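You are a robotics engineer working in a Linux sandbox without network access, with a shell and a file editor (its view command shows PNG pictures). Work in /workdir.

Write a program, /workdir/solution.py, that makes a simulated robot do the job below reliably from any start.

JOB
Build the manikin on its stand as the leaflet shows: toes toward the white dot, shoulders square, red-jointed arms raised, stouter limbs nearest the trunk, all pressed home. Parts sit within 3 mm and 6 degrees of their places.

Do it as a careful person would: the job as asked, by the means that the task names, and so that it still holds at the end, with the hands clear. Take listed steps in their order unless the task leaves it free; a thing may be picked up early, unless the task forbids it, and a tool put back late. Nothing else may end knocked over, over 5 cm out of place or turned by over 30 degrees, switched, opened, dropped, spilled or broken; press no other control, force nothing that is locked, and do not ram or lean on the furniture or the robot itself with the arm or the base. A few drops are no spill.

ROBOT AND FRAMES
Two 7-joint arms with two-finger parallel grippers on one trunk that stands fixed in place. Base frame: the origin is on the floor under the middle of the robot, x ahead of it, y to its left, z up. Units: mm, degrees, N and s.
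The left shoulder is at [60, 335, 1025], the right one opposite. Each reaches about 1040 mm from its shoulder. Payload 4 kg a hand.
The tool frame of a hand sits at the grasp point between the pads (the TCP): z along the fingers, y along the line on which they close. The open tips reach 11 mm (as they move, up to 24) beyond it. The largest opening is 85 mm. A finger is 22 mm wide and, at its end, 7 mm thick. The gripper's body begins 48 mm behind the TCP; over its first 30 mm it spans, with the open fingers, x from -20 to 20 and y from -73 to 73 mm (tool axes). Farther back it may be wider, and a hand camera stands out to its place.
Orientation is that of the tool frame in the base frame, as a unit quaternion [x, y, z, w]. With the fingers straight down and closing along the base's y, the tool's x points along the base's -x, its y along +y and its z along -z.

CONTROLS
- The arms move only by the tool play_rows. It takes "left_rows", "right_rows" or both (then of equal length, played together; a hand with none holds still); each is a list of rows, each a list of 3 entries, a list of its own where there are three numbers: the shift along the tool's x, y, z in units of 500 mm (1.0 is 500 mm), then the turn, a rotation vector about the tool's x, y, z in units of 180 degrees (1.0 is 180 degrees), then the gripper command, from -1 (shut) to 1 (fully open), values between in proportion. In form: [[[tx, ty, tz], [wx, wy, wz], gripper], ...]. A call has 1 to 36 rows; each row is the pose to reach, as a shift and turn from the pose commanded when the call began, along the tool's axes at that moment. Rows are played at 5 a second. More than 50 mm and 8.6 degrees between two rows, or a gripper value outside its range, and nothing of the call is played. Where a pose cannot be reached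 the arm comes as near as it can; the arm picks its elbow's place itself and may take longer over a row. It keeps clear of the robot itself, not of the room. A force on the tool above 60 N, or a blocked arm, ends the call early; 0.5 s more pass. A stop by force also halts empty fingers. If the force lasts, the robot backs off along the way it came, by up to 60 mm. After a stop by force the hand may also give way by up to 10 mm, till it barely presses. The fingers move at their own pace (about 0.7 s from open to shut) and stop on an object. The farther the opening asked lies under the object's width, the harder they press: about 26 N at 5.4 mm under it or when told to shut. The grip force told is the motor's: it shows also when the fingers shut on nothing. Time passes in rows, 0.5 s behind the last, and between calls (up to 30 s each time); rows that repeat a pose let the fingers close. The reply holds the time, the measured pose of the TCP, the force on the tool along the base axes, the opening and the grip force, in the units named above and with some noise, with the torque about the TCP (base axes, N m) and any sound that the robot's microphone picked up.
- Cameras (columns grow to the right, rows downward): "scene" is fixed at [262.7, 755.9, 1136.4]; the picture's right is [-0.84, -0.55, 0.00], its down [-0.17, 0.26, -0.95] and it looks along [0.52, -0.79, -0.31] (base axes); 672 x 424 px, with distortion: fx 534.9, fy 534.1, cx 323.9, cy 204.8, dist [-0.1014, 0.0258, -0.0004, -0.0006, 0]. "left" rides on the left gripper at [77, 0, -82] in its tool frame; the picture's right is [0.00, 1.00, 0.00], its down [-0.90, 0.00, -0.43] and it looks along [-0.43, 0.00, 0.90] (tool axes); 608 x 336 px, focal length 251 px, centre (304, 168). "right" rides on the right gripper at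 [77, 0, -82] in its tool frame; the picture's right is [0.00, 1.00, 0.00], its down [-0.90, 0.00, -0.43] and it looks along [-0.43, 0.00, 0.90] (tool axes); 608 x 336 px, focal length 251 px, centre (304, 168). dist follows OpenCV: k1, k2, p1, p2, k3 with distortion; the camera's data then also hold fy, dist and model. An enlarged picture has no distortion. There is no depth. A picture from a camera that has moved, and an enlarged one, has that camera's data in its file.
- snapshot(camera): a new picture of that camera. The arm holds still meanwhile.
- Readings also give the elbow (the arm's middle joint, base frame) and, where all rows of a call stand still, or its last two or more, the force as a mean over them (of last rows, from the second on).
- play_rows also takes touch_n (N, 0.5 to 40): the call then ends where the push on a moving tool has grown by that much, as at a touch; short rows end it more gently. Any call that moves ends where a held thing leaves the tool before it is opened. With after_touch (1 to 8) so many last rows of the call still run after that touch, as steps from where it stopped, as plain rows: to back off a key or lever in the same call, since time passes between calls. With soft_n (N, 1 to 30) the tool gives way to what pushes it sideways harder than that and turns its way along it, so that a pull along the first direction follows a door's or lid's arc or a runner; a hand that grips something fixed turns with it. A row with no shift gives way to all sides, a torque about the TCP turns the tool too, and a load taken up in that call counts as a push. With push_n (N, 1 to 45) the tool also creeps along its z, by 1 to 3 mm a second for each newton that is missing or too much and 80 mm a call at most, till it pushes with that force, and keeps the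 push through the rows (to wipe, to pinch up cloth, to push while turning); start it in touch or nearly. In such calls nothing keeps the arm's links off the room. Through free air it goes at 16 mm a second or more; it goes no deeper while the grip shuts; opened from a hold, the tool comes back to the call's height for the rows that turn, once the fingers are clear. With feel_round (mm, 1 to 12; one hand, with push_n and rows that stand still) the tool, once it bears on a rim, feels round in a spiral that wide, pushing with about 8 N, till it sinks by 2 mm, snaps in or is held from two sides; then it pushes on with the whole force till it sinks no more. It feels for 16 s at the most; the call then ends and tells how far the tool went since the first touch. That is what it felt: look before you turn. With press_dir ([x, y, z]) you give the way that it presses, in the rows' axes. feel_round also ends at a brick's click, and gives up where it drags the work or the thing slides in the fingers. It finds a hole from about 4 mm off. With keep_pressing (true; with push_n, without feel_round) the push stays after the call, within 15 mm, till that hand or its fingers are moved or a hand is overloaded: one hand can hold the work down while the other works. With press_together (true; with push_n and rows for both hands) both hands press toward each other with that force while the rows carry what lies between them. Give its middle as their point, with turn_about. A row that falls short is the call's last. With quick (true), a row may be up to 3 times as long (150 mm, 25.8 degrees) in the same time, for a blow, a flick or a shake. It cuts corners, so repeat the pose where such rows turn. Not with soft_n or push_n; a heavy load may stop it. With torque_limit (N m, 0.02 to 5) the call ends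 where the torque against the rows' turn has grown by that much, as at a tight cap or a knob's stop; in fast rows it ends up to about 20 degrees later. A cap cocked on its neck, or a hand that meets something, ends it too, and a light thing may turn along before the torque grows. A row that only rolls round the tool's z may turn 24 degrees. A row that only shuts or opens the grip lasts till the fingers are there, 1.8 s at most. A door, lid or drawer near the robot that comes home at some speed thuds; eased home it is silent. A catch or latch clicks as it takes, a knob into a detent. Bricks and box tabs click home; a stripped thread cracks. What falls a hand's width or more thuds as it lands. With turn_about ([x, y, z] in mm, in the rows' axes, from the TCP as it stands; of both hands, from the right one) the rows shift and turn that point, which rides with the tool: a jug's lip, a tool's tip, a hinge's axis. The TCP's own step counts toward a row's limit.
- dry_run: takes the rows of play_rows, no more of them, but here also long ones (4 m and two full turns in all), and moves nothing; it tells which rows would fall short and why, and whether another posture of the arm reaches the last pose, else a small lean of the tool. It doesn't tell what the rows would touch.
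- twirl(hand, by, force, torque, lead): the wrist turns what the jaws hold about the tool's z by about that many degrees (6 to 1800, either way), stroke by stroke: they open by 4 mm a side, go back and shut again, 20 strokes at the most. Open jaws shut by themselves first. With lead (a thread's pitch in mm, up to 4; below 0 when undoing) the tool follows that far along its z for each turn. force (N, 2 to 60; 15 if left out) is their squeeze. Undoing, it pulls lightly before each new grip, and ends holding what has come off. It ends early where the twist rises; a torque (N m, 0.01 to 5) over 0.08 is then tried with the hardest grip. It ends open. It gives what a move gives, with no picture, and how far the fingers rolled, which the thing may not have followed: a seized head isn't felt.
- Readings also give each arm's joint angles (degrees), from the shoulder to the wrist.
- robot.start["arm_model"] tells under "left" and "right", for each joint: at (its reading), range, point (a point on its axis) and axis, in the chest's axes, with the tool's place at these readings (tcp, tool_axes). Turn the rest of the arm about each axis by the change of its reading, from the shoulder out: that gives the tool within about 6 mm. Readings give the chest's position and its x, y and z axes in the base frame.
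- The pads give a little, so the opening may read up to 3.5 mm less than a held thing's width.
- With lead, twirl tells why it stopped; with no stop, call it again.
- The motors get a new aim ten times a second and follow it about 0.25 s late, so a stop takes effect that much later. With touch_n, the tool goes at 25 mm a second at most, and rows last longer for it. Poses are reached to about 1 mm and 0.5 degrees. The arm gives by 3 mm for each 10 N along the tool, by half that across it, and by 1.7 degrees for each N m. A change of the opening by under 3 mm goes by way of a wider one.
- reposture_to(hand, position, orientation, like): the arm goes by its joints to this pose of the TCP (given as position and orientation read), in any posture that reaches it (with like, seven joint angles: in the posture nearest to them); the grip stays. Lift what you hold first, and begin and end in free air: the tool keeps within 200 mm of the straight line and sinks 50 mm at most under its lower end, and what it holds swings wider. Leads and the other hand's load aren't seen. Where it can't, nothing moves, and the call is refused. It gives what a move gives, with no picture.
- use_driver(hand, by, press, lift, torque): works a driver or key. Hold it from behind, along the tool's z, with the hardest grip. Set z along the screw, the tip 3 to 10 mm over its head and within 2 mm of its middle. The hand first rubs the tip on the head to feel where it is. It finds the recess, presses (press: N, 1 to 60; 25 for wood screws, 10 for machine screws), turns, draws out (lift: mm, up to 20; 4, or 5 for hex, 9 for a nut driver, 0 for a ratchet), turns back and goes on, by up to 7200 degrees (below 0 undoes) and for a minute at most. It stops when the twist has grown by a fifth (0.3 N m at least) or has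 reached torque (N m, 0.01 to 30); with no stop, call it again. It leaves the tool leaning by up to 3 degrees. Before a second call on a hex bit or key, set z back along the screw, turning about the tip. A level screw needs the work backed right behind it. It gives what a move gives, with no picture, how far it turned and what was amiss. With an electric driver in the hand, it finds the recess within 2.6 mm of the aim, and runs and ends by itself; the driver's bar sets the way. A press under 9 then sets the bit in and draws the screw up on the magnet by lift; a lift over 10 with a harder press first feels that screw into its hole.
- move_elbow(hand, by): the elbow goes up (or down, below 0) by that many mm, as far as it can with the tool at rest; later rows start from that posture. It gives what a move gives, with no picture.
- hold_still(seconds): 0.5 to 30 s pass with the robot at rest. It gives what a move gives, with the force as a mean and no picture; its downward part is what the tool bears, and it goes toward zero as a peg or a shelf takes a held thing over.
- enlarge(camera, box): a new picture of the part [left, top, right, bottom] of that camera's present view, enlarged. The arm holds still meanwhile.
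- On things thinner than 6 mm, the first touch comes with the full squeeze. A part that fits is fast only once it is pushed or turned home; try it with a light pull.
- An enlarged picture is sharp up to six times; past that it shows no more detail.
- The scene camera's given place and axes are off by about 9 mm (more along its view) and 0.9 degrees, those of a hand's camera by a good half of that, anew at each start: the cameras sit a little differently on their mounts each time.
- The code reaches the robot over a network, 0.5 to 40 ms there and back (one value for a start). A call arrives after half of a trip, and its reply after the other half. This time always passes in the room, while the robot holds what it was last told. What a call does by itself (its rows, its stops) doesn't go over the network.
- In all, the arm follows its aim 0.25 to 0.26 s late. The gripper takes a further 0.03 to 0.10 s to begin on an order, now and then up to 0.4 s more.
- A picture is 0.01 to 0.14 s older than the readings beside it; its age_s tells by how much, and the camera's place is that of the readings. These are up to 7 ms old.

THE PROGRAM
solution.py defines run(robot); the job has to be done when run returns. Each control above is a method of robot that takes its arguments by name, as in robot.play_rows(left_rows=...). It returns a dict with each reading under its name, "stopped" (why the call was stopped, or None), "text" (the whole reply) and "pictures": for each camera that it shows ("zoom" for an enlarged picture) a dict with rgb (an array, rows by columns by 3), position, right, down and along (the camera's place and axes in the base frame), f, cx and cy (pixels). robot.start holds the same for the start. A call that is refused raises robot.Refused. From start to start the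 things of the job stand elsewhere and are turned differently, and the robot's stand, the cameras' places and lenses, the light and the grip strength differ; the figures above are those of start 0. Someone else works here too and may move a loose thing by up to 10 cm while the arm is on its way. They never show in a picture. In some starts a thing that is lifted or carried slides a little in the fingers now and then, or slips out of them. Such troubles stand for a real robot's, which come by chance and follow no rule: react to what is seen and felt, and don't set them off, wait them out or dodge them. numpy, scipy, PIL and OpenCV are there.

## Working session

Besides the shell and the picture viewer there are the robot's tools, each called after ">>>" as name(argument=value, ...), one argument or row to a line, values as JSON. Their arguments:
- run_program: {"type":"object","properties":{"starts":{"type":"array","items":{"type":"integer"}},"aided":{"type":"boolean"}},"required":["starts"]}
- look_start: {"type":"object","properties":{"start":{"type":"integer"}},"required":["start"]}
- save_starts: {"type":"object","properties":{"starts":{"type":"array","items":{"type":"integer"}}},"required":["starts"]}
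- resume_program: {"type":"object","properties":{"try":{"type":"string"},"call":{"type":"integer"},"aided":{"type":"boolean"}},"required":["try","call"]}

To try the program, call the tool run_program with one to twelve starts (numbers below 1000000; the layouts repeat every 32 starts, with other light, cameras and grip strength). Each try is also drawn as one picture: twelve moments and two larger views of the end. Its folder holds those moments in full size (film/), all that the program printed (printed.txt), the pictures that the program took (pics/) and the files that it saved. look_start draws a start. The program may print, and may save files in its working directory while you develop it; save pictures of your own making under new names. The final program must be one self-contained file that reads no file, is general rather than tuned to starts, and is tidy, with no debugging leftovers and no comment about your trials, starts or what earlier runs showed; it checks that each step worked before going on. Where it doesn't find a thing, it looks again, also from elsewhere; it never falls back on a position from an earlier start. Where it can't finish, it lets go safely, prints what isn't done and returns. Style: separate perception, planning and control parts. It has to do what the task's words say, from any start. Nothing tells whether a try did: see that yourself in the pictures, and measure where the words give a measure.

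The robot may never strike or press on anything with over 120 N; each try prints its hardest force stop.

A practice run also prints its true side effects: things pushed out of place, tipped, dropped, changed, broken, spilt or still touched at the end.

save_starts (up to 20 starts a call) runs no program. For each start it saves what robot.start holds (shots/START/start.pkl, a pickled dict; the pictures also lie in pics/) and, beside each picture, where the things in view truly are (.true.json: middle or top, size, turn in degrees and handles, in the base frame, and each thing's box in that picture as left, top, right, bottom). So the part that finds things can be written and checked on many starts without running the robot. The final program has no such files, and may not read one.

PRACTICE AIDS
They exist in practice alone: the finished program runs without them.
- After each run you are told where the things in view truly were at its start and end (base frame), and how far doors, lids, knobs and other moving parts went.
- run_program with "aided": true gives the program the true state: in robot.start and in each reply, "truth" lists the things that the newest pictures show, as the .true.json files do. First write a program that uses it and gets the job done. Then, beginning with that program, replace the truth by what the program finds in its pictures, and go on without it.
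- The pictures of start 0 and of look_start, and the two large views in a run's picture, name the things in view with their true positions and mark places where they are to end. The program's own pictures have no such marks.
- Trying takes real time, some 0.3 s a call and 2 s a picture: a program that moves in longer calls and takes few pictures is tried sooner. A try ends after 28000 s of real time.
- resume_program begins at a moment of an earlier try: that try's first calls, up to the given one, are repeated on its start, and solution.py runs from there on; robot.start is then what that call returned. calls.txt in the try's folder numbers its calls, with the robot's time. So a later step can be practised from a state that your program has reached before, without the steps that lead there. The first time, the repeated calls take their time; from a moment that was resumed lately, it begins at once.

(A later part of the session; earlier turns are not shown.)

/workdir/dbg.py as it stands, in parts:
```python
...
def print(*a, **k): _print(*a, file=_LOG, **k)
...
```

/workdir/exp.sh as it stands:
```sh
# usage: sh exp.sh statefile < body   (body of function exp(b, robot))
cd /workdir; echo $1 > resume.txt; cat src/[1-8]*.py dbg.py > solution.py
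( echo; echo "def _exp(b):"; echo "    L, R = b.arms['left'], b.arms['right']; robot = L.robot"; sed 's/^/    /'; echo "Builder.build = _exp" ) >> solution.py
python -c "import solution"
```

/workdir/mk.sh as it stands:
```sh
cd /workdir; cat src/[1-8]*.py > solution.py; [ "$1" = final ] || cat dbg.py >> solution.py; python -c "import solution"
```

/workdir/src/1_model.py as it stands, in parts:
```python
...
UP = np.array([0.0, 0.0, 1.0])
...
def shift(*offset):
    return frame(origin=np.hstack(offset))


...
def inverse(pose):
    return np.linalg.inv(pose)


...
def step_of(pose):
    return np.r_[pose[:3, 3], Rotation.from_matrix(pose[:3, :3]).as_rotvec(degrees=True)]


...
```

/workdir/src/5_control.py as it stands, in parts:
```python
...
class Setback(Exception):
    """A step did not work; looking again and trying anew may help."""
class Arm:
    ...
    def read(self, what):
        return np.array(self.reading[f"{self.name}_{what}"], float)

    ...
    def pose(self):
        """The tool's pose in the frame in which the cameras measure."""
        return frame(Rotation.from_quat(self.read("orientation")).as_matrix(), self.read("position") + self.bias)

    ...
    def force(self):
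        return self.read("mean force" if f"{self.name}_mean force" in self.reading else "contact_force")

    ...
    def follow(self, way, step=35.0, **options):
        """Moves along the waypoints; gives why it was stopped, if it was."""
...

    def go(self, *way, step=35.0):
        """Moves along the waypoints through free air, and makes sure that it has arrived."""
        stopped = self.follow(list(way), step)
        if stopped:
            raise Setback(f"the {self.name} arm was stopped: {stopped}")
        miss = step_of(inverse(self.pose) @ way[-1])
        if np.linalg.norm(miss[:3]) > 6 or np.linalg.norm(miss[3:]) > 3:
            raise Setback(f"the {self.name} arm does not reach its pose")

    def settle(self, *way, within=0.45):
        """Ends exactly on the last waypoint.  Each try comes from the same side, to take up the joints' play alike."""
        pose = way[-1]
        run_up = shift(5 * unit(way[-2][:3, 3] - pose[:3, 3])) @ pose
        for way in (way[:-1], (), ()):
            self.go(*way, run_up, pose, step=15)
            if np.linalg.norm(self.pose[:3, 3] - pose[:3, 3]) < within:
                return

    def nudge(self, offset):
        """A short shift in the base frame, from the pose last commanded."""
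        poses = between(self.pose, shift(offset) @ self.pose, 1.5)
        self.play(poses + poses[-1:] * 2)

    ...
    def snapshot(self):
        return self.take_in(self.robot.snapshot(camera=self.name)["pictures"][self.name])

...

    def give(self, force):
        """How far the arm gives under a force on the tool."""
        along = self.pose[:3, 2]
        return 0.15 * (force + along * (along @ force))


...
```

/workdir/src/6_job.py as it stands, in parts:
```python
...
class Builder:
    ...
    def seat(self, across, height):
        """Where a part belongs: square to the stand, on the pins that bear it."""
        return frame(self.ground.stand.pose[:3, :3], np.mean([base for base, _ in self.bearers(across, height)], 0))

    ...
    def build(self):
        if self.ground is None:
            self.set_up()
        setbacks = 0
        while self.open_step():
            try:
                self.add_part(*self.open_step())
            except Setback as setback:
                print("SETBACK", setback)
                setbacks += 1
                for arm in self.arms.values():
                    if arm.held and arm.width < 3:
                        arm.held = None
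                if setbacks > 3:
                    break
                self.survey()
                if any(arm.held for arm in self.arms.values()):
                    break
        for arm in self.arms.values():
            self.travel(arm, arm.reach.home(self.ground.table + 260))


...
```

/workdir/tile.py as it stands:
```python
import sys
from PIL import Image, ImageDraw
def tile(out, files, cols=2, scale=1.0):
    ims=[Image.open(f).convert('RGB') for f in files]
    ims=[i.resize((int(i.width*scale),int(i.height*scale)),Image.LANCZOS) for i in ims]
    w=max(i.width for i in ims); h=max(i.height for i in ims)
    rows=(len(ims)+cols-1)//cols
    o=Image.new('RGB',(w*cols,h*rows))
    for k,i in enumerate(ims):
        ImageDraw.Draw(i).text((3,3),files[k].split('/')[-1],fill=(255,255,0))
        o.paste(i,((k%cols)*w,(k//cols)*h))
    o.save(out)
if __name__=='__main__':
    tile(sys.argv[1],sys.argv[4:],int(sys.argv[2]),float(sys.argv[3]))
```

>>> resume_program(
  try="014_start3",
  call=218,
)

```text
start 3: the program ran to its end; ended at 350 s after 16 calls; force stops 0; side effects: none; picture: runs/015_start3/film.png
truly, at the start (base frame, mm): manikin stand middle [738.0, -55.0, 753.0], turned -90.0 degrees; manikin hip block middle [760.0, 276.0, 764.0], turned -75.0 degrees; manikin foot middle [689.0, 205.0, 759.0], turned -75.0 degrees; manikin shin middle [783.0, 189.0, 775.0], turned -75.0 degrees; manikin thigh middle [737.0, 363.0, 779.0], turned -75.0 degrees; manikin foot middle [648.0, -203.0, 759.0], turned -82.0 degrees; manikin shin middle [736.0, -200.0, 775.0], turned -82.0 degrees; manikin thigh middle [762.0, -378.0, 779.0], turned -82.0 degrees; manikin waist ball middle [670.0, 304.0, 760.0], turned -75.0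 degrees; manikin chest middle [749.0, -289.0, 772.0], turned -82.0 degrees; manikin head middle [677.0, -351.0, 767.0], turned -82.0 degrees; manikin upper arm middle [708.0, 158.0, 771.0], turned -75.0 degrees; manikin forearm middle [657.0, 352.0, 768.0], turned -75.0 degrees; manikin hand middle [683.0, 255.0, 762.0], turned -75.0 degrees; manikin upper arm middle [670.0, -301.0, 771.0], turned -82.0 degrees; manikin forearm middle [684.0, -400.0, 768.0], turned -82.0 degrees
truly, at the end (base frame, mm): manikin stand middle [738.0, -55.0, 753.0], turned -90.0 degrees; manikin hip block middle [744.0, -55.0, 876.0], turned -90.0 degrees; manikin foot middle [737.0, -42.0, 769.0], turned -89.0 degrees; manikin shin middle [744.0, -42.0, 797.0], turned -136.0 degrees; manikin thigh middle [744.0, -42.0, 846.0], turned -155.0 degrees; manikin foot middle [737.0, -68.0, 769.0], turned -88.0 degrees; manikin shin middle [744.0, -67.0, 797.0], turned -72.0 degrees; manikin thigh middle [744.0, -67.0, 846.0], turned -61.0 degrees; manikin waist ball middle [670.0, 303.0, 760.0], turned -75.0 degrees; manikin chest middle [749.0, -290.0, 772.0], turned -82.0 degrees; manikin head middle [677.0, -351.0, 767.0], turned -82.0 degrees; manikin upper arm middle [708.0, 158.0, 771.0], turned -75.0 degrees; manikin forearm middle [657.0, 352.0, 768.0], turned -75.0 degrees; manikin hand middle [683.0, 255.0, 762.0], turned -75.0 degrees; manikin upper arm middle [670.0, -301.0, 771.0], turned -82.0 degrees; manikin forearm middle [685.0, -400.0, 768.0], turned -82.0 degrees
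                                                                                       ^^^^^
AttributeError: 'NoneType' object has no attribute 'rgb'
```

```bash
cd /workdir; cat runs/015_start3/log.txt | cut -c1-160; python tile.py v/a.png 1 1 runs/015_start3/[abc].png
```

```text
[735.54 -55.56 884.25] [-0.68  0.41 14.01] [ 0.   -0.13 -0.01] heard: snap
u [735.57 -55.47 884.46] [-0.12 -0.36 10.38] [-0.03 -0.14  0.01] heard: snap
u [735.17 -55.47 884.46] [-0.16 -0.45  6.63] [-0.04 -0.09 -0.02] heard: snap
u [734.67 -55.37 884.46] [ 0.67 -0.43  3.81] [-0.08 -0.08 -0.04] heard: snap
u [734.47 -55.47 884.56] [ 0.52 -0.34  2.57] [ 0.   -0.03 -0.04] heard: snap
u [734.37 -55.37 884.96] [ 0.26  0.03 -0.05] [ 0.03  0.   -0.01] heard: snap
  fingers left 50 49.7 0.1 [ 0.09  0.01 -0.12] [ 20.  62. -47.  70.  97.  59. -94.] 348.0
Traceback (most recent call last):
  File "solution.py", line 1360, in run
    b.build()
    ~~~~~~~^^
  File "solution.py", line 1385, in _exp
    v = R.zoom([[880, -100, 760], [960, 100, 900], [880, 100, 760], [960, -100, 900]], 30); cv2.imwrite('leaf.png', v.rgb.clip(0, 255).astype(np.uint8)[..., ::-
                                                                                                                    ^^^^^
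AttributeError: 'NoneType' object has no attribute 'rgb'

REAL 19 CPU 1
```

View /workdir/v/a.png

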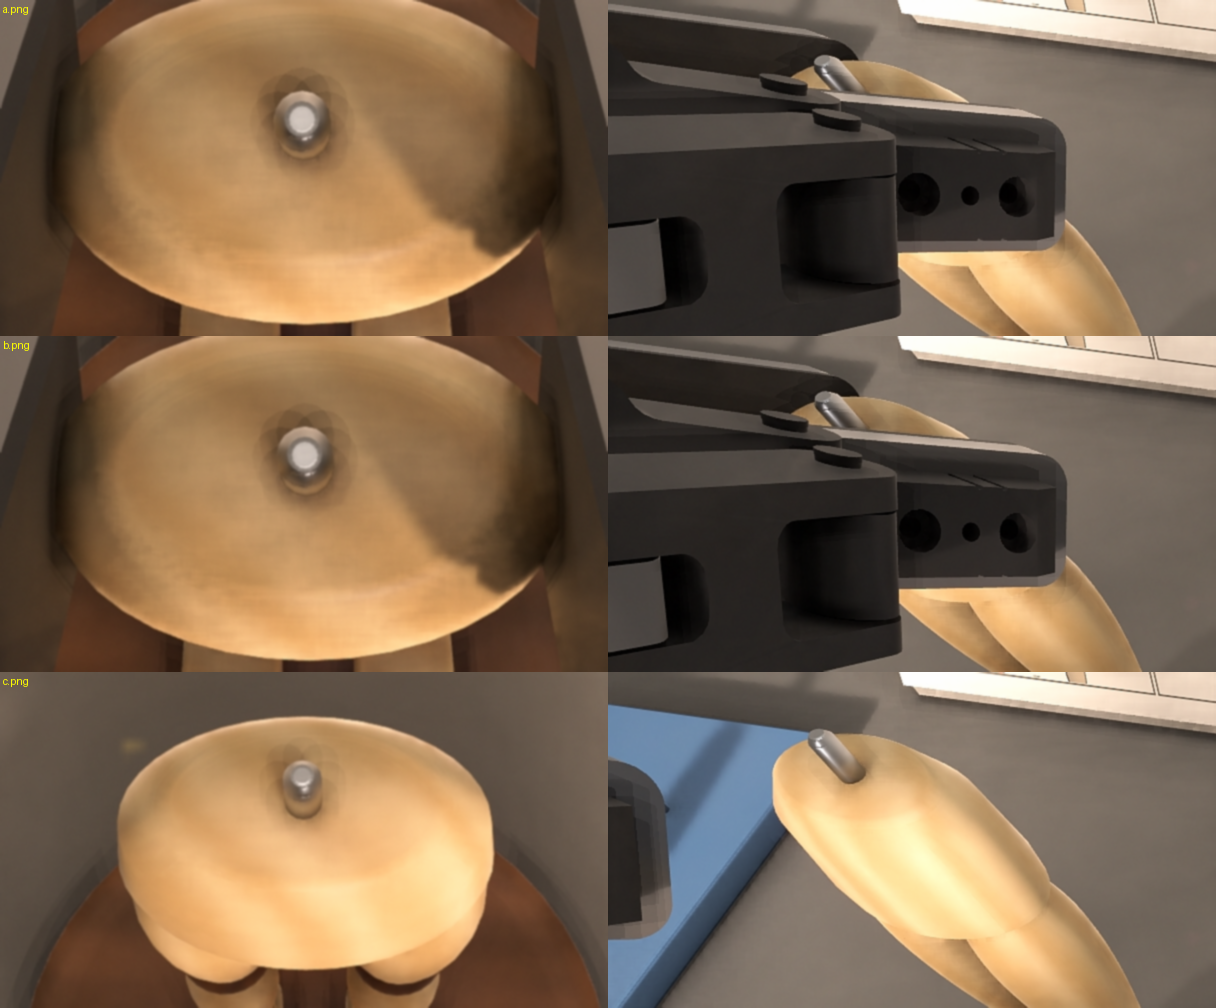

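```bash
cd /workdir && sh exp.sh /workdir/runs/014_start3/state0192.pkl <<'E'
L.opening = 0; R.opening = 20
L.snapshot()
for i in range(14):
    L.nudge(L.give(0.8 * L.force * (1, 1, 0)) * (1, 1, 0) - 1.5 * UP)
    print(L.pose[:3, 3], L.force, L.read('ft_torque'), L.sounds)
    if L.force[2] > 30: break
while L.force[2] > 2.5:
    L.nudge(L.give(0.8 * L.force * (1, 1, 0)) * (1, 1, 0) + min(0.5 * L.force[2], 6) * UP)
    print('u', L.pose[:3, 3], L.force, L.read('ft_torque'), L.sounds)
for i in range(7):
    L.nudge(L.give(0.8 * L.force * (1, 1, 0)) * (1, 1, 0) + 1.2 * UP)
    print('p', L.pose[:3, 3], L.force, L.read('ft_torque'), L.sounds)
E
```

```text
(no output)
```

>>> resume_program(
  try="014_start3",
  call=218,
)

```text
start 3: the program ran to its end; ended at 375 s after 28 calls; force stops 0; side effects: mk hips is still touched; picture: runs/016_start3/film.png
truly, at the start (base frame, mm): manikin stand middle [738.0, -55.0, 753.0], turned -90.0 degrees; manikin hip block middle [760.0, 276.0, 764.0], turned -75.0 degrees; manikin foot middle [689.0, 205.0, 759.0], turned -75.0 degrees; manikin shin middle [783.0, 189.0, 775.0], turned -75.0 degrees; manikin thigh middle [737.0, 363.0, 779.0], turned -75.0 degrees; manikin foot middle [648.0, -203.0, 759.0], turned -82.0 degrees; manikin shin middle [736.0, -200.0, 775.0], turned -82.0 degrees; manikin thigh middle [762.0, -378.0, 779.0], turned -82.0 degrees; manikin waist ball middle [670.0, 304.0, 760.0], turned -75.0 degrees; manikin chest middle [749.0, -289.0, 772.0], turned -82.0 degrees; manikin head middle [677.0, -351.0, 767.0], turned -82.0 degrees; manikin upper arm middle [708.0, 158.0, 771.0], turned -75.0 degrees; manikin forearm middle [657.0, 352.0, 768.0], turned -75.0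 degrees; manikin hand middle [683.0, 255.0, 762.0], turned -75.0 degrees; manikin upper arm middle [670.0, -301.0, 771.0], turned -82.0 degrees; manikin forearm middle [684.0, -400.0, 768.0], turned -82.0 degrees
truly, at the end (base frame, mm): manikin stand middle [744.0, -53.0, 753.0], turned -88.0 degrees; manikin hip block middle [744.0, -54.0, 885.0], turned -89.0 degrees; manikin foot middle [742.0, -41.0, 768.0], turned -87.0 degrees; manikin shin middle [748.0, -41.0, 797.0], turned -133.0 degrees; manikin thigh middle [746.0, -41.0, 847.0], turned -147.0 degrees; manikin foot middle [743.0, -66.0, 768.0], turned -86.0 degrees; manikin shin middle [749.0, -65.0, 797.0], turned -70.0 degrees; manikin thigh middle [746.0, -66.0, 846.0], turned -59.0 degrees; manikin waist ball middle [670.0, 303.0, 760.0], turned -75.0 degrees; manikin chest middle [749.0, -290.0, 772.0], turned -82.0 degrees; manikin head middle [677.0, -351.0, 767.0], turned -82.0 degrees; manikin upper arm middle [708.0, 158.0, 771.0], turned -75.0 degrees; manikin forearm middle [657.0, 352.0, 768.0], turned -75.0 degrees; manikin hand middle [683.0, 255.0, 762.0], turned -75.0 degrees; manikin upper arm middle [670.0, -301.0, 771.0], turned -82.0 degrees; manikin forearm middle [685.0, -400.0, 768.0], turned -82.0 degrees
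```

```bash
cd /workdir; cat runs/016_start3/log.txt | cut -c1-160; for s in 0 1 2 3; do echo "== $s"; grep  "DEV\|^    \[\|  u \|>>" runs/014_start$s/log.txt | head -24 | cut -c1-110 | grep -v ">>.*snap" | head -18; done
```

```text
[735.54 -55.56 884.25] [-0.51  0.27 14.38] [ 0.01 -0.1  -0.02] heard: snap
[735.74 -55.66 884.25] [-0.45  0.2  15.07] [ 0.04 -0.16 -0.02] heard: snap
[736.24 -55.86 884.15] [-0.99  0.76 17.47] [ 0.03 -0.16  0.01] heard: snap
[736.04 -55.66 884.15] [-0.56  0.59 18.1 ] [ 0.02 -0.17 -0.02] heard: snap
[735.84 -55.76 883.75] [-0.48  0.62 19.78] [ 0.14 -0.2   0.01] heard: snap
[735.74 -55.56 883.35] [-0.83  0.25 20.87] [ 0.14 -0.2   0.  ] heard: snap
[735.54 -55.76 883.35] [-0.76  0.92 21.98] [ 0.11 -0.14 -0.02] heard: snap
[735.94 -55.76 883.05] [-1.08  1.29 22.62] [ 0.13 -0.18 -0.02] heard: snap
[735.94 -55.86 882.85] [-1.17  1.51 24.07] [ 0.09 -0.23  0.04] heard: snap
[736.24 -55.56 882.65] [-1.28  1.06 25.87] [ 0.1  -0.19  0.03] heard: snap
[736.14 -55.56 882.55] [-1.01  1.08 26.92] [ 0.12 -0.21  0.01] heard: snap
[736.34 -55.56 882.45] [-1.65  1.3  28.37] [ 0.15 -0.23  0.08] heard: snap
[736.54 -55.66 882.35] [-2.1   1.35 29.84] [ 0.13 -0.19  0.03] heard: snap
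[735.64 -55.46 880.65] [-1.28  0.7  30.07] [ 0.14 -0.19 -0.01] heard: snap
u [735.24 -55.06 880.45] [-0.33  0.18 23.98] [ 0.09 -0.27  0.  ] heard: snap
u [734.54 -55.16 880.35] [ 0.21  0.19 18.35] [ 0.02 -0.25 -0.03] heard: snap
u [734.14 -55.06 880.45] [ 0.68 -0.27 12.52] [-0.01 -0.18 -0.02] heard: snap
u [732.44 -54.76 880.65] [ 2.13 -1.12  6.26] [-0.1  -0.13 -0.03] heard: snap
u [732.84 -54.86 880.75] [ 1.49 -1.3   2.78] [-0.11 -0.05 -0.03] heard: snap
u [732.64 -54.66 880.75] [ 1.9  -1.45  2.08] [-0.14 -0.06 -0.03] heard: snap
p [732.24 -54.46 880.75] [ 2.56 -1.39  1.86] [-0.17 -0.07 -0.03] heard: snap
p [733.14 -54.26 880.75] [ 1.05 -1.61 -0.51] [-0.1   0.01 -0.02] heard: snap
p [733.54 -54.16 881.05] [ 0.58 -0.56 -3.89] [-0.04  0.09 -0.01] heard: snap
p [733.74 -54.26 882.55] [-0.23  0.19 -5.55] [-0.03  0.07 -0.01] heard: snap
p [733.34 -54.76 883.95] [-0.12 -0.31 -5.61] [ 0.01  0.04 -0.03] heard: snap
p [733.74 -54.76 884.25] [-0.16  0.13 -5.41] [0.03 0.05 0.  ] heard: snap
   >> left 374.8 nudge None ['heard: pop, pop, pop']
p [734.14 -53.96 889.45] [1.99 0.09 0.16] [-0.05 -0.09  0.01] heard: snapheard: pop, pop, pop
REAL 51 CPU 1
== 0
   >> left 129.4 follow stopped in row 10 (left hand): the force on the tool changed by as much as was asked; 
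    [-0.26  0.51  0.42] [-0.4 -0.2  2.3] [-0.03 -0.02  0.01] 13.4 heard: snap
  u [-0.16  0.51  0.52] [ 0.3 -0.5  1.4] [ 0.01 -0.02 -0.01] 13.4 heard: snap
  DEV foot [-0.23 -0.29  0.42 -0.3  -0.57 -0.66]
    [ 0.16  0.26 -0.83] [ 0.8 -2.2  2.8] [-0.08 -0.08 -0.1 ] 13.2 heard: snap
  u [ 0.06  0.26 -0.83] [ 2.  -1.7  1.6] [-0.08 -0.08 -0.06] 13.2 heard: snap
  DEV foot [ 0.14  0.02  0.37  0.15 -0.63  0.06]
    [-0.24 -0.44 -0.27] [-1.5 -1.1  5.5] [-0.03 -0.01 -0.03] 13.7 heard: snap
  u [-0.24 -0.54 -0.27] [ 0.7 -1.   2. ] [-0.05 -0.02 -0.08] 13.7 heard: snap
  DEV shin [ 0.17 -0.05  0.34  0.16 -0.04  0.13]
    [ 0.22 -0.32 -0.55] [-0.3  0.   5.2] [ 0.01 -0.04  0.03] 13.8 heard: snap
  u [ 0.02 -0.42 -0.55] [2.6 1.3 2.7] [ 0.07 -0.11  0.02] 13.8 heard: snap
  DEV shin [ 0.33 -0.1  -0.39 -0.49 -0.6  -0.11]
    [ 0.23 -0.45  0.28] [-0.9 -0.1  3.6] [-0.07  0.01 -0.01] 19.1 heard: snap
  u [-0.37 -0.15  0.28] [-0.4 -0.8  1.4] [-0.08 -0.03  0.01] 19.1 heard: snap
  DEV thigh [ 0.48 -0.17  0.41  0.17 -0.23 -0.29]
   >> right 296.8 follow stopped in row 9 (right hand): the force on the tool changed by as much as was asked;
    [0.79 0.31 0.18] [-0.5  0.   2.6] [ 0.04 -0.01 -0.03] 19.4 heard: snap
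== 1
   >> right 126.5 follow stopped in row 8 (right hand): the force on the tool changed by as much as was asked;
    [-0.05  0.18  0.92] [-3.5 -2.1  1.9] [-0.06  0.03 -0.02] 13.0 heard: snap
  u [-0.05  0.08  0.92] [-0.6 -0.2 -0.2] [-0.03  0.01  0.01] 13.0 heard: snap
  DEV foot [ 0.05  0.23  0.38 -0.17 -0.28 -0.32]
    [-0.14 -0.07  0.81] [-1.6  0.7  4.3] [-0.04  0.    0.03] 13.0 heard: snap
  u [-0.04 -0.07  0.81] [-0.1  0.   2.6] [-0.01 -0.02  0.03] 13.0 heard: snap
  DEV foot [ 0.05 -0.49  0.34 -1.1   0.22 -0.45]
    [ 0.1   0.67 -0.3 ] [-1.8 -1.8  3.9] [-0.04  0.06  0.  ] 13.5 heard: snap
  u [ 0.2   0.57 -0.4 ] [0.3 0.  0.9] [-0.03 -0.03  0.01] 13.5 heard: snap
  DEV shin [-0.2  -0.48  0.25 -0.53 -0.13  0.15]
   >> left 228.2 follow stopped in row 6 (left hand): the force on the tool changed by as much as was asked; t
    [ 0.1  -0.65  6.61] [0.2 0.9 1.7] [-0.03 -0.01 -0.01] 14.1 
    [ 0.   -0.75  6.61] [0.1 1.2 3.4] [-0.05 -0.02  0.01] 14.1 
    [ 0.3  -0.55  6.41] [-1.2  1.7  4.8] [ 0.01  0.07 -0.01] 14.1 
    [0.16 0.61 0.16] [ 0.4 -0.9  4.3] [-0.07 -0.02  0.01] 14.1 heard: snap
  u [0.06 0.81 0.16] [ 2.1 -1.9  2.2] [-0.15 -0.08  0.03] 14.1 heard: snap
  DEV shin [ 0.24 -0.21  0.17 -0.16 -0.05  0.21]
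    [ 0.89 -0.28  0.33] [-1.6 -0.5  3.9] [-0.06  0.04 -0.03] 18.9 heard: snap
== 2
    [-0.19 -0.35  0.79] [-0.8  3.5  4. ] [ 0.07 -0.01  0.02] 13.1 heard: snap
  u [-0.19 -0.35  0.79] [2.3 1.5 0.9] [ 0.03 -0.04  0.02] 13.1 heard: snap
  DEV foot [-0.02 -0.2   0.37 -0.56  0.21 -1.32]
   >> right 155.6 follow stopped in row 9 (right hand): the force on the tool changed by as much as was asked;
    [-0.39  0.33  0.92] [-1.7  0.5  1.5] [ 0.09  0.   -0.05] 13.5 heard: snap
  u [-0.39  0.43  0.92] [0.2 1.  0.6] [ 0.03 -0.03 -0.01] 13.5 heard: snap
  DEV foot [ 0.26 -0.03  0.2  -0.3  -0.61 -0.75]
   >> right 187.1 follow stopped in row 8 (right hand): the force on the tool changed by as much as was asked;
    [ 0.35  0.31 -0.54] [-1.3 -2.3  0.1] [-0.06  0.07  0.03] 13.9 heard: snap
  u [ 0.35  0.21 -0.54] [-0.  -0.9 -0.5] [-0.03  0.04 -0.06] 13.9 heard: snap
  DEV shin [-0.03  0.21  0.14  0.01  0.03  0.11]
   >> left 218.7 follow stopped in row 5 (left hand): the force on the tool changed by as much as was asked; t
    [-0.69  0.07  5.8 ] [ 0.  -0.3  0.1] [0.   0.   0.02] 14.1 
    [-0.49  0.07  4.4 ] [-0.  -0.2  0.1] [ 0.01 -0.01  0.01] 14.1 
    [-0.49  0.07  2.5 ] [-0.1 -0.4  0.2] [-0.01  0.02 -0.05] 14.1 
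    [-0.69 -0.03  1.3 ] [-0.1 -0.4 -0.3] [ 0.02  0.04 -0.02] 14.1 
    [0.31 0.37 0.6 ] [-0.5 -0.3  0.7] [-0.05  0.    0.  ] 13.7 
    [-0.19  0.07 -0.2 ] [ 0.1 -0.3  3. ] [ 0.01  0.   -0.05] 13.7 heard: snap
== 3
   >> right 125.2 follow stopped in row 9 (right hand): the force on the tool changed by as much as was asked;
    [-0.11 -0.44  0.17] [-0.1 -0.7  1.6] [0.01 0.03 0.  ] 13.3 heard: snap
  u [-0.11 -0.34  0.17] [-0.3 -0.2  2.3] [ 0.03  0.03 -0.04] 13.3 heard: snap
  DEV foot [ 0.26 -0.1   0.26 -0.51 -0.52  2.53]
   >> left 153.1 follow stopped in row 6 (left hand): the force on the tool changed by as much as was asked; t
    [ 0.97 -0.65  7.36] [-0.1  0.2  2.6] [ 0.   -0.04  0.01] 13.0 
    [0.47 0.55 5.96] [0.1 0.3 4.2] [-0.02  0.06  0.  ] 13.0 
   >> left 164.6 follow stopped in row 10 (left hand): the force on the tool changed by as much as was asked; 
    [0.22 0.27 0.95] [-0.  -0.2  2.1] [ 0.03 -0.05 -0.01] 13.0 heard: snap
  u [0.22 0.27 1.05] [ 0.6 -0.8  1.4] [-0.01 -0.06 -0.06] 13.0 heard: snap
  DEV foot [ 0.03 -0.07  0.42 -0.46 -0.03  0.57]
    [ 0.15 -0.29 -0.68] [ 0.1 -1.2  3.1] [-0.01 -0.01  0.1 ] 13.8 heard: snap
  u [ 0.25 -0.19 -0.68] [ 0.5 -0.8  0.5] [-0.02  0.01  0.03] 13.8 heard: snap
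  DEV shin [ 0.32 -0.25  0.16 -0.19  0.06 -0.19]
   >> left 227.8 follow stopped in row 9 (left hand): the force on the tool changed by as much as was asked; t
    [ 0.15 -0.33 -0.19] [-0.2 -0.1  2.2] [-0.03  0.06  0.07] 13.5 heard: snap
  u [ 0.15 -0.33 -0.19] [ 0.5 -0.4  0.9] [-0.01  0.06  0.06] 13.5 heard: snap
  DEV shin [-0.48 -0.51  0.37 -0.77 -0.16 -0.17]
```

```bash
cd /workdir && python - <<'E'
p='src/5_control.py'; s=open(p).read()
a=s.index("    def go(self"); b=s.index("    def settle(self")
s=s[:a]+'''    def go(self, *way, step=35.0):
        """Moves along the waypoints through free air, and makes sure that it has arrived."""
        for way in (list(way), [way[-1]], [way[-1]]):
            stopped = self.follow(way, step)
            if stopped:
                raise Setback(f"the {self.name} arm was stopped: {stopped}")
            miss = step_of(inverse(self.pose) @ way[-1])
            if np.linalg.norm(miss[:3]) < 3 and np.linalg.norm(miss[3:]) < 2:
                return
        raise Setback(f"the {self.name} arm does not reach its pose")

'''+s[b:]
a=s.index("    def give(self")
s=s[:a]+'''    def ease(self, rest, down=0.0):
        """Gives way to what pushes the tool sideways, while going down by so much; gives the force then."""
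        self.nudge(0.17 * (self.force - rest) * (1, 1, 0) - down * UP)
        print("   ", self.pose[:3, 3], (self.force - rest).round(1), self.read("ft_torque"), self.width, self.sounds)
        return self.force - rest

    def unload(self, rest):
        """Backs off until the tool barely presses."""
        for _ in range(8):
            force = self.force - rest
            if force[2] < 2.5 and np.linalg.norm(force[:2]) < 1.5:
                return
            self.ease(rest, -np.clip(0.7 * (force[2] - 1.5), 0, 5))


def press_home(arm, seat):
    """Lowers the held part onto its pin and presses till it snaps in; seat is the tool's pose when it is there."""
    rest = arm.force
    arm.sounds = ""
    print("  seat", seat[:3, 3], arm.pose[:3, 3] - seat[:3, 3])
    for _ in range(16):
        if arm.pose[2, 3] - seat[2, 3] > 3 and (arm.force - rest)[2] < 1:
            arm.follow([shift(-0.5 * UP) @ at_level(arm.pose, seat[2, 3])], step=1.5, touch_n=4)
        force = arm.ease(rest, 0.0 if "snap" in arm.sounds else np.clip(0.4 * (arm.force - rest)[2], 1.5, 3))
        gap = arm.pose[2, 3] - seat[2, 3]
        if "snap" in arm.sounds or force[2] > (6 if gap > 3.5 else 24) or gap < -4:
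            break
    arm.unload(rest)
    return "snap" in arm.sounds


'''
s=s.replace("shift(-0.5 * UP) @ at_level(arm.pose, seat[2, 3])","shift((seat[2, 3] - 0.5 - arm.pose[2, 3]) * UP) @ arm.pose")
open(p,'w').write(s)
p='src/6_job.py'; s=open(p).read()
s=s.replace('''                if setbacks > 3:
''','''                    if arm.pose[0, 3] > 600:
                        arm.go(shift(25 * UP) @ arm.pose if arm.held else arm.pose @ shift(0, 0, -40), step=8)
                if setbacks > 3:
''')
open(p,'w').write(s)
E
sh mk.sh
```

```text
(no output)
```

>>> run_program(
  starts=[0,1,2,3,4,5,6,7],
)

```text
start 0: the program ran to its end; ended at 160 s after 79 calls; force stops 0; side effects: mk foot1 is still touched; picture: runs/017_start0/film.png
truly, at the start (base frame, mm): manikin stand middle [765.0, -31.0, 753.0], turned -111.0 degrees; manikin hip block middle [745.0, 263.0, 764.0], turned -82.0 degrees; manikin foot middle [665.0, 202.0, 759.0], turned -82.0 degrees; manikin shin middle [757.0, 174.0, 775.0], turned -82.0 degrees; manikin thigh middle [733.0, 353.0, 779.0], turned -82.0 degrees; manikin foot middle [692.0, -207.0, 759.0], turned -95.0 degrees; manikin shin middle [778.0, -224.0, 775.0], turned -95.0 degrees; manikin thigh middle [762.0, -404.0, 779.0], turned -95.0 degrees; manikin waist ball middle [659.0, 302.0, 760.0], turned -82.0 degrees; manikin chest middle [770.0, -314.0, 772.0], turned -95.0 degrees; manikin head middle [686.0, -357.0, 767.0], turned -95.0 degrees; manikin upper arm middle [679.0, 154.0, 771.0], turned -82.0 degrees; manikin forearm middle [652.0, 352.0, 768.0], turned -82.0 degrees; manikin hand middle [665.0, 253.0, 762.0], turned -82.0 degrees; manikin upper arm middle [691.0, -307.0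, 771.0], turned -95.0 degrees; manikin forearm middle [682.0, -407.0, 768.0], turned -95.0 degrees
truly, at the end (base frame, mm): manikin stand middle [765.0, -31.0, 753.0], turned -111.0 degrees; manikin hip block middle [745.0, 263.0, 764.0], turned -82.0 degrees; manikin foot middle [665.0, 202.0, 759.0], turned -82.0 degrees; manikin shin middle [757.0, 174.0, 775.0], turned -82.0 degrees; manikin thigh middle [733.0, 353.0, 779.0], turned -82.0 degrees; manikin foot middle [607.0, -268.0, 983.0], turned -80.0 degrees; manikin shin middle [778.0, -224.0, 775.0], turned -95.0 degrees; manikin thigh middle [762.0, -404.0, 779.0], turned -95.0 degrees; manikin waist ball middle [659.0, 302.0, 760.0], turned -82.0 degrees; manikin chest middle [770.0, -314.0, 772.0], turned -95.0 degrees; manikin head middle [686.0, -357.0, 767.0], turned -95.0 degrees; manikin upper arm middle [679.0, 154.0, 771.0], turned -82.0 degrees; manikin forearm middle [652.0, 352.0, 768.0], turned -82.0 degrees; manikin hand middle [665.0, 253.0, 762.0], turned -82.0 degrees; manikin upper arm middle [691.0, -307.0, 771.0], turned -95.0 degrees; manikin forearm middle [682.0, -407.0, 768.0], turned -95.0 degrees

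start 1: the program ran to its end; ended at 212 s after 124 calls; force stops 0; side effects: mk shin1 is still touched; picture: runs/017_start1/film.png
truly, at the start (base frame, mm): manikin stand middle [755.0, -56.0, 753.0], turned -92.0 degrees; manikin hip block middle [756.0, 286.0, 764.0], turned -81.0 degrees; manikin foot middle [678.0, 222.0, 759.0], turned -81.0 degrees; manikin shin middle [771.0, 197.0, 775.0], turned -81.0 degrees; manikin thigh middle [742.0, 375.0, 779.0], turned -81.0 degrees; manikin foot middle [671.0, -203.0, 759.0], turned -93.0 degrees; manikin shin middle [757.0, -217.0, 775.0], turned -93.0 degrees; manikin thigh middle [748.0, -397.0, 779.0], turned -93.0 degrees; manikin waist ball middle [669.0, 322.0, 760.0], turned -81.0 degrees; manikin chest middle [753.0, -307.0, 772.0], turned -93.0 degrees; manikin head middle [670.0, -353.0, 767.0], turned -93.0 degrees; manikin upper arm middle [693.0, 174.0, 771.0], turned -81.0 degrees; manikin forearm middle [661.0, 372.0, 768.0], turned -81.0 degrees; manikin hand middle [677.0, 273.0, 762.0], turned -81.0 degrees; manikin upper arm middle [673.0, -303.0, 771.0], turned -93.0 degrees; manikin forearm middle [668.0, -403.0, 768.0], turned -93.0 degrees
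truly, at the end (base frame, mm): manikin stand middle [755.0, -56.0, 753.0], turned -92.0 degrees; manikin hip block middle [756.0, 286.0, 764.0], turned -81.0 degrees; manikin foot middle [755.0, -44.0, 769.0], turned -93.0 degrees; manikin shin middle [771.0, 197.0, 775.0], turned -81.0 degrees; manikin thigh middle [742.0, 375.0, 779.0], turned -81.0 degrees; manikin foot middle [754.0, -69.0, 769.0], turned -93.0 degrees; manikin shin middle [606.0, -269.0, 984.0], turned -93.0 degrees; manikin thigh middle [748.0, -397.0, 779.0], turned -93.0 degrees; manikin waist ball middle [669.0, 322.0, 760.0], turned -81.0 degrees; manikin chest middle [753.0, -307.0, 772.0], turned -93.0 degrees; manikin head middle [670.0, -353.0, 767.0], turned -93.0 degrees; manikin upper arm middle [693.0, 174.0, 771.0], turned -81.0 degrees; manikin forearm middle [661.0, 372.0, 768.0], turned -81.0 degrees; manikin hand middle [677.0, 273.0, 762.0], turned -81.0 degrees; manikin upper arm middle [673.0, -303.0, 771.0], turned -93.0 degrees; manikin forearm middle [668.0, -403.0, 768.0], turned -93.0 degrees

start 2: the program ran to its end; ended at 443 s after 283 calls; force stops 0; side effects: mk hips is still touched; picture: runs/017_start2/film.png
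truly, at the start (base frame, mm): manikin stand middle [736.0, -30.0, 753.0], turned -79.0 degrees; manikin hip block middle [752.0, 282.0, 764.0], turned -99.0 degrees; manikin foot middle [657.0, 247.0, 759.0], turned -99.0 degrees; manikin shin middle [737.0, 193.0, 775.0], turned -99.0 degrees; manikin thigh middle [766.0, 371.0, 779.0], turned -99.0 degrees; manikin foot middle [686.0, -188.0, 759.0], turned -89.0 degrees; manikin shin middle [773.0, -196.0, 775.0], turned -89.0 degrees; manikin thigh middle [778.0, -376.0, 779.0], turned -89.0 degrees; manikin waist ball middle [681.0, 344.0, 760.0], turned -99.0 degrees; manikin chest middle [776.0, -286.0, 772.0], turned -89.0 degrees; manikin head middle [697.0, -338.0, 767.0], turned -89.0 degrees; manikin upper arm middle [656.0, 196.0, 771.0], turned -99.0 degrees; manikin forearm middle [689.0, 394.0, 768.0], turned -99.0 degrees; manikin hand middle [673.0, 295.0, 762.0], turned -99.0 degrees; manikin upper arm middle [696.0, -288.0, 771.0], turned -89.0 degrees; manikin forearm middle [698.0, -388.0, 768.0], turned -89.0 degrees
truly, at the end (base frame, mm): manikin stand middle [737.0, -30.0, 753.0], turned -79.0 degrees; manikin hip block middle [606.0, 271.0, 991.0], turned -100.0 degrees; manikin foot middle [733.0, -18.0, 769.0], turned -81.0 degrees; manikin shin middle [740.0, -16.0, 797.0], turned -158.0 degrees; manikin thigh middle [740.0, -16.0, 846.0], turned -169.0 degrees; manikin foot middle [738.0, -43.0, 769.0], turned -78.0 degrees; manikin shin middle [745.0, -41.0, 797.0], turned -78.0 degrees; manikin thigh middle [745.0, -41.0, 846.0], turned -67.0 degrees; manikin waist ball middle [681.0, 344.0, 760.0], turned -99.0 degrees; manikin chest middle [776.0, -286.0, 772.0], turned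 -88.0 degrees; manikin head middle [697.0, -339.0, 767.0], turned -88.0 degrees; manikin upper arm middle [656.0, 196.0, 771.0], turned -99.0 degrees; manikin forearm middle [689.0, 394.0, 768.0], turned -99.0 degrees; manikin hand middle [673.0, 295.0, 762.0], turned -99.0 degrees; manikin upper arm middle [696.0, -289.0, 771.0], turned -88.0 degrees; manikin forearm middle [699.0, -389.0, 768.0], turned -88.0 degrees

start 3: the program ran to its end; ended at 448 s after 286 calls; force stops 0; side effects: mk hips is still touched; picture: runs/017_start3/film.png
truly, at the start (base frame, mm): manikin stand middle [738.0, -55.0, 753.0], turned -90.0 degrees; manikin hip block middle [760.0, 276.0, 764.0], turned -75.0 degrees; manikin foot middle [689.0, 205.0, 759.0], turned -75.0 degrees; manikin shin middle [783.0, 189.0, 775.0], turned -75.0 degrees; manikin thigh middle [737.0, 363.0, 779.0], turned -75.0 degrees; manikin foot middle [648.0, -203.0, 759.0], turned -82.0 degrees; manikin shin middle [736.0, -200.0, 775.0], turned -82.0 degrees; manikin thigh middle [762.0, -378.0, 779.0], turned -82.0 degrees; manikin waist ball middle [670.0, 304.0, 760.0], turned -75.0 degrees; manikin chest middle [749.0, -289.0, 772.0], turned -82.0 degrees; manikin head middle [677.0, -351.0, 767.0], turned -82.0 degrees; manikin upper arm middle [708.0, 158.0, 771.0], turned -75.0 degrees; manikin forearm middle [657.0, 352.0, 768.0], turned -75.0 degrees; manikin hand middle [683.0, 255.0, 762.0], turned -75.0 degrees; manikin upper arm middle [670.0, -301.0, 771.0], turned -82.0 degrees; manikin forearm middle [684.0, -400.0, 768.0], turned -82.0 degrees
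truly, at the end (base frame, mm): manikin stand middle [739.0, -55.0, 753.0], turned -90.0 degrees; manikin hip block middle [609.0, 269.0, 992.0], turned -100.0 degrees; manikin foot middle [737.0, -42.0, 769.0], turned -90.0 degrees; manikin shin middle [745.0, -42.0, 797.0], turned -149.0 degrees; manikin thigh middle [745.0, -42.0, 846.0], turned -155.0 degrees; manikin foot middle [737.0, -67.0, 769.0], turned -89.0 degrees; manikin shin middle [745.0, -67.0, 797.0], turned -72.0 degrees; manikin thigh middle [745.0, -67.0, 846.0], turned -61.0 degrees; manikin waist ball middle [670.0, 304.0, 760.0], turned -75.0 degrees; manikin chest middle [749.0, -290.0, 772.0], turned -82.0 degrees; manikin head middle [677.0, -351.0, 767.0], turned -82.0 degrees; manikin upper arm middle [709.0, 159.0, 771.0], turned -75.0 degrees; manikin forearm middle [657.0, 352.0, 768.0], turned -75.0 degrees; manikin hand middle [683.0, 255.0, 762.0], turned -75.0 degrees; manikin upper arm middle [670.0, -301.0, 771.0], turned -82.0 degrees; manikin forearm middle [684.0, -400.0, 768.0], turned -81.0 degrees

start 4: the program ran to its end; ended at 426 s after 277 calls; force stops 0; side effects: mk hips is still touched; picture: runs/017_start4/film.png
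truly, at the start (base frame, mm): manikin stand middle [749.0, -56.0, 753.0], turned -82.0 degrees; manikin hip block middle [740.0, 273.0, 764.0], turned -80.0 degrees; manikin foot middle [663.0, 209.0, 759.0], turned -80.0 degrees; manikin shin middle [756.0, 184.0, 775.0], turned -80.0 degrees; manikin thigh middle [725.0, 362.0, 779.0], turned -80.0 degrees; manikin foot middle [689.0, -209.0, 759.0], turned -94.0 degrees; manikin shin middle [776.0, -225.0, 775.0], turned -94.0 degrees; manikin thigh middle [762.0, -405.0, 779.0], turned -94.0 degrees; manikin waist ball middle [653.0, 309.0, 760.0], turned -80.0 degrees; manikin chest middle [769.0, -315.0, 772.0], turned -94.0 degrees; manikin head middle [686.0, -359.0, 767.0], turned -94.0 degrees; manikin upper arm middle [679.0, 161.0, 771.0], turned -80.0 degrees; manikin forearm middle [644.0, 358.0, 768.0], turned -80.0 degrees; manikin hand middle [661.0, 259.0, 762.0], turned -80.0 degrees; manikin upper arm middle [689.0, -309.0, 771.0], turned -94.0 degrees; manikin forearm middle [682.0, -409.0, 768.0], turned -94.0 degrees
truly, at the end (base frame, mm): manikin stand middle [749.0, -56.0, 753.0], turned -82.0 degrees; manikin hip block middle [608.0, 266.0, 991.0], turned -100.0 degrees; manikin foot middle [746.0, -44.0, 769.0], turned -81.0 degrees; manikin shin middle [754.0, -43.0, 797.0], turned -142.0 degrees; manikin thigh middle [754.0, -43.0, 846.0], turned -152.0 degrees; manikin foot middle [750.0, -69.0, 769.0], turned -83.0 degrees; manikin shin middle [757.0, -68.0, 797.0], turned -86.0 degrees; manikin thigh middle [757.0, -68.0, 846.0], turned -66.0 degrees; manikin waist ball middle [652.0, 309.0, 760.0], turned -80.0 degrees; manikin chest middle [769.0, -315.0, 772.0], turned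 -94.0 degrees; manikin head middle [686.0, -359.0, 767.0], turned -94.0 degrees; manikin upper arm middle [678.0, 161.0, 771.0], turned -80.0 degrees; manikin forearm middle [644.0, 358.0, 768.0], turned -80.0 degrees; manikin hand middle [661.0, 260.0, 762.0], turned -80.0 degrees; manikin upper arm middle [689.0, -309.0, 771.0], turned -94.0 degrees; manikin forearm middle [682.0, -409.0, 768.0], turned -94.0 degrees

start 5: the program ran to its end; ended at 494 s after 313 calls; force stops 0; side effects: mk thigh0 is still touched; mk hips is still touched; picture: runs/017_start5/film.png
truly, at the start (base frame, mm): manikin stand middle [752.0, -4.0, 753.0], turned -69.0 degrees; manikin hip block middle [776.0, 267.0, 764.0], turned -92.0 degrees; manikin foot middle [688.0, 220.0, 759.0], turned -92.0 degrees; manikin shin middle [773.0, 177.0, 775.0], turned -92.0 degrees; manikin thigh middle [780.0, 357.0, 779.0], turned -92.0 degrees; manikin foot middle [672.0, -213.0, 759.0], turned -86.0 degrees; manikin shin middle [759.0, -218.0, 775.0], turned -86.0 degrees; manikin thigh middle [771.0, -397.0, 779.0], turned -86.0 degrees; manikin waist ball middle [698.0, 320.0, 760.0], turned -92.0 degrees; manikin chest middle [765.0, -307.0, 772.0], turned -86.0 degrees; manikin head middle [689.0, -363.0, 767.0], turned -86.0 degrees; manikin upper arm middle [693.0, 170.0, 771.0], turned -92.0 degrees; manikin forearm middle [700.0, 370.0, 768.0], turned -92.0 degrees; manikin hand middle [696.0, 270.0, 762.0], turned -92.0 degrees; manikin upper arm middle [685.0, -313.0, 771.0], turned -86.0 degrees; manikin forearm middle [692.0, -413.0, 768.0], turned -86.0 degrees
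truly, at the end (base frame, mm): manikin stand middle [751.0, 3.0, 753.0], turned -68.0 degrees; manikin hip block middle [607.0, 268.0, 994.0], turned -100.0 degrees; manikin foot middle [746.0, 14.0, 770.0], turned -61.0 degrees; manikin shin middle [761.0, -6.0, 800.0], turned -45.0 degrees; manikin thigh middle [608.0, 280.0, 962.0], turned 164.0 degrees; manikin foot middle [756.0, -11.0, 770.0], turned -42.0 degrees; manikin shin middle [752.0, 17.0, 800.0], turned 28.0 degrees; manikin thigh middle [684.0, 69.0, 749.0], turned -7.0 degrees; manikin waist ball middle [698.0, 320.0, 760.0], turned -92.0 degrees; manikin chest middle [765.0, -307.0, 772.0], turned -86.0 degrees; manikin head middle [689.0, -363.0, 767.0], turned -86.0 degrees; manikin upper arm middle [693.0, 170.0, 771.0], turned -92.0 degrees; manikin forearm middle [700.0, 370.0, 768.0], turned -92.0 degrees; manikin hand middle [697.0, 270.0, 762.0], turned -92.0 degrees; manikin upper arm middle [685.0, -313.0, 771.0], turned -86.0 degrees; manikin forearm middle [692.0, -413.0, 768.0], turned -86.0 degrees

start 6: the program ran to its end; ended at 430 s after 284 calls; force stops 0; side effects: mk hips is still touched; picture: runs/017_start6/film.png
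truly, at the start (base frame, mm): manikin stand middle [753.0, 32.0, 753.0], turned -76.0 degrees; manikin hip block middle [757.0, 285.0, 764.0], turned -76.0 degrees; manikin foot middle [684.0, 216.0, 759.0], turned -76.0 degrees; manikin shin middle [778.0, 198.0, 775.0], turned -76.0 degrees; manikin thigh middle [735.0, 373.0, 779.0], turned -76.0 degrees; manikin foot middle [675.0, -207.0, 759.0], turned -87.0 degrees; manikin shin middle [763.0, -212.0, 775.0], turned -87.0 degrees; manikin thigh middle [773.0, -392.0, 779.0], turned -87.0 degrees; manikin waist ball middle [667.0, 314.0, 760.0], turned -76.0 degrees; manikin chest middle [768.0, -302.0, 772.0], turned -87.0 degrees; manikin head middle [691.0, -357.0, 767.0], turned -87.0 degrees; manikin upper arm middle [703.0, 169.0, 771.0], turned -76.0 degrees; manikin forearm middle [655.0, 363.0, 768.0], turned -76.0 degrees; manikin hand middle [679.0, 266.0, 762.0], turned -76.0 degrees; manikin upper arm middle [688.0, -307.0, 771.0], turned -87.0 degrees; manikin forearm middle [693.0, -406.0, 768.0], turned -87.0 degrees
truly, at the end (base frame, mm): manikin stand middle [733.0, 29.0, 753.0], turned -77.0 degrees; manikin hip block middle [610.0, 269.0, 994.0], turned -100.0 degrees; manikin foot middle [729.0, 41.0, 770.0], turned -81.0 degrees; manikin shin middle [736.0, 42.0, 800.0], turned 177.0 degrees; manikin thigh middle [587.0, 294.0, 771.0], turned 173.0 degrees; manikin foot middle [735.0, 16.0, 769.0], turned -78.0 degrees; manikin shin middle [742.0, 18.0, 797.0], turned -74.0 degrees; manikin thigh middle [742.0, 18.0, 846.0], turned -64.0 degrees; manikin waist ball middle [666.0, 314.0, 760.0], turned -76.0 degrees; manikin chest middle [768.0, -303.0, 772.0], turned -87.0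 degrees; manikin head middle [691.0, -357.0, 767.0], turned -87.0 degrees; manikin upper arm middle [703.0, 169.0, 771.0], turned -76.0 degrees; manikin forearm middle [654.0, 363.0, 768.0], turned -76.0 degrees; manikin hand middle [678.0, 266.0, 762.0], turned -76.0 degrees; manikin upper arm middle [688.0, -307.0, 771.0], turned -87.0 degrees; manikin forearm middle [694.0, -407.0, 768.0], turned -87.0 degrees

start 7: the program ran to its end; ended at 435 s after 279 calls; force stops 0; side effects: mk hips is still touched; picture: runs/017_start7/film.png
truly, at the start (base frame, mm): manikin stand middle [752.0, 17.0, 753.0], turned -109.0 degrees; manikin hip block middle [748.0, 278.0, 764.0], turned -95.0 degrees; manikin foot middle [657.0, 235.0, 759.0], turned -95.0 degrees; manikin shin middle [740.0, 188.0, 775.0], turned -95.0 degrees; manikin thigh middle [756.0, 367.0, 779.0], turned -95.0 degrees; manikin foot middle [676.0, -192.0, 759.0], turned -90.0 degrees; manikin shin middle [764.0, -201.0, 775.0], turned -90.0 degrees; manikin thigh middle [764.0, -381.0, 779.0], turned -90.0 degrees; manikin waist ball middle [672.0, 334.0, 760.0], turned -95.0 degrees; manikin chest middle [764.0, -291.0, 772.0], turned -90.0 degrees; manikin head middle [684.0, -341.0, 767.0], turned -90.0 degrees; manikin upper arm middle [659.0, 185.0, 771.0], turned -95.0 degrees; manikin forearm middle [677.0, 384.0, 768.0], turned -95.0 degrees; manikin hand middle [668.0, 285.0, 762.0], turned -95.0 degrees; manikin upper arm middle [684.0, -291.0, 771.0], turned -90.0 degrees; manikin forearm middle [684.0, -391.0, 768.0], turned -90.0 degrees
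truly, at the end (base frame, mm): manikin stand middle [761.0, 17.0, 753.0], turned -109.0 degrees; manikin hip block middle [608.0, 270.0, 994.0], turned -99.0 degrees; manikin foot middle [764.0, 29.0, 769.0], turned -109.0 degrees; manikin shin middle [771.0, 27.0, 797.0], turned -102.0 degrees; manikin thigh middle [771.0, 27.0, 846.0], turned -114.0 degrees; manikin foot middle [756.0, 5.0, 769.0], turned -109.0 degrees; manikin shin middle [763.0, 3.0, 797.0], turned -39.0 degrees; manikin thigh middle [763.0, 3.0, 846.0], turned -19.0 degrees; manikin waist ball middle [673.0, 334.0, 760.0], turned -95.0 degrees; manikin chest middle [764.0, -292.0, 772.0], turned -90.0 degrees; manikin head middle [684.0, -342.0, 767.0], turned -90.0 degrees; manikin upper arm middle [659.0, 184.0, 771.0], turned -95.0 degrees; manikin forearm middle [677.0, 383.0, 768.0], turned -95.0 degrees; manikin hand middle [668.0, 284.0, 762.0], turned -95.0 degrees; manikin upper arm middle [684.0, -292.0, 771.0], turned -90.0 degrees; manikin forearm middle [684.0, -391.0, 768.0], turned -90.0 degrees
```

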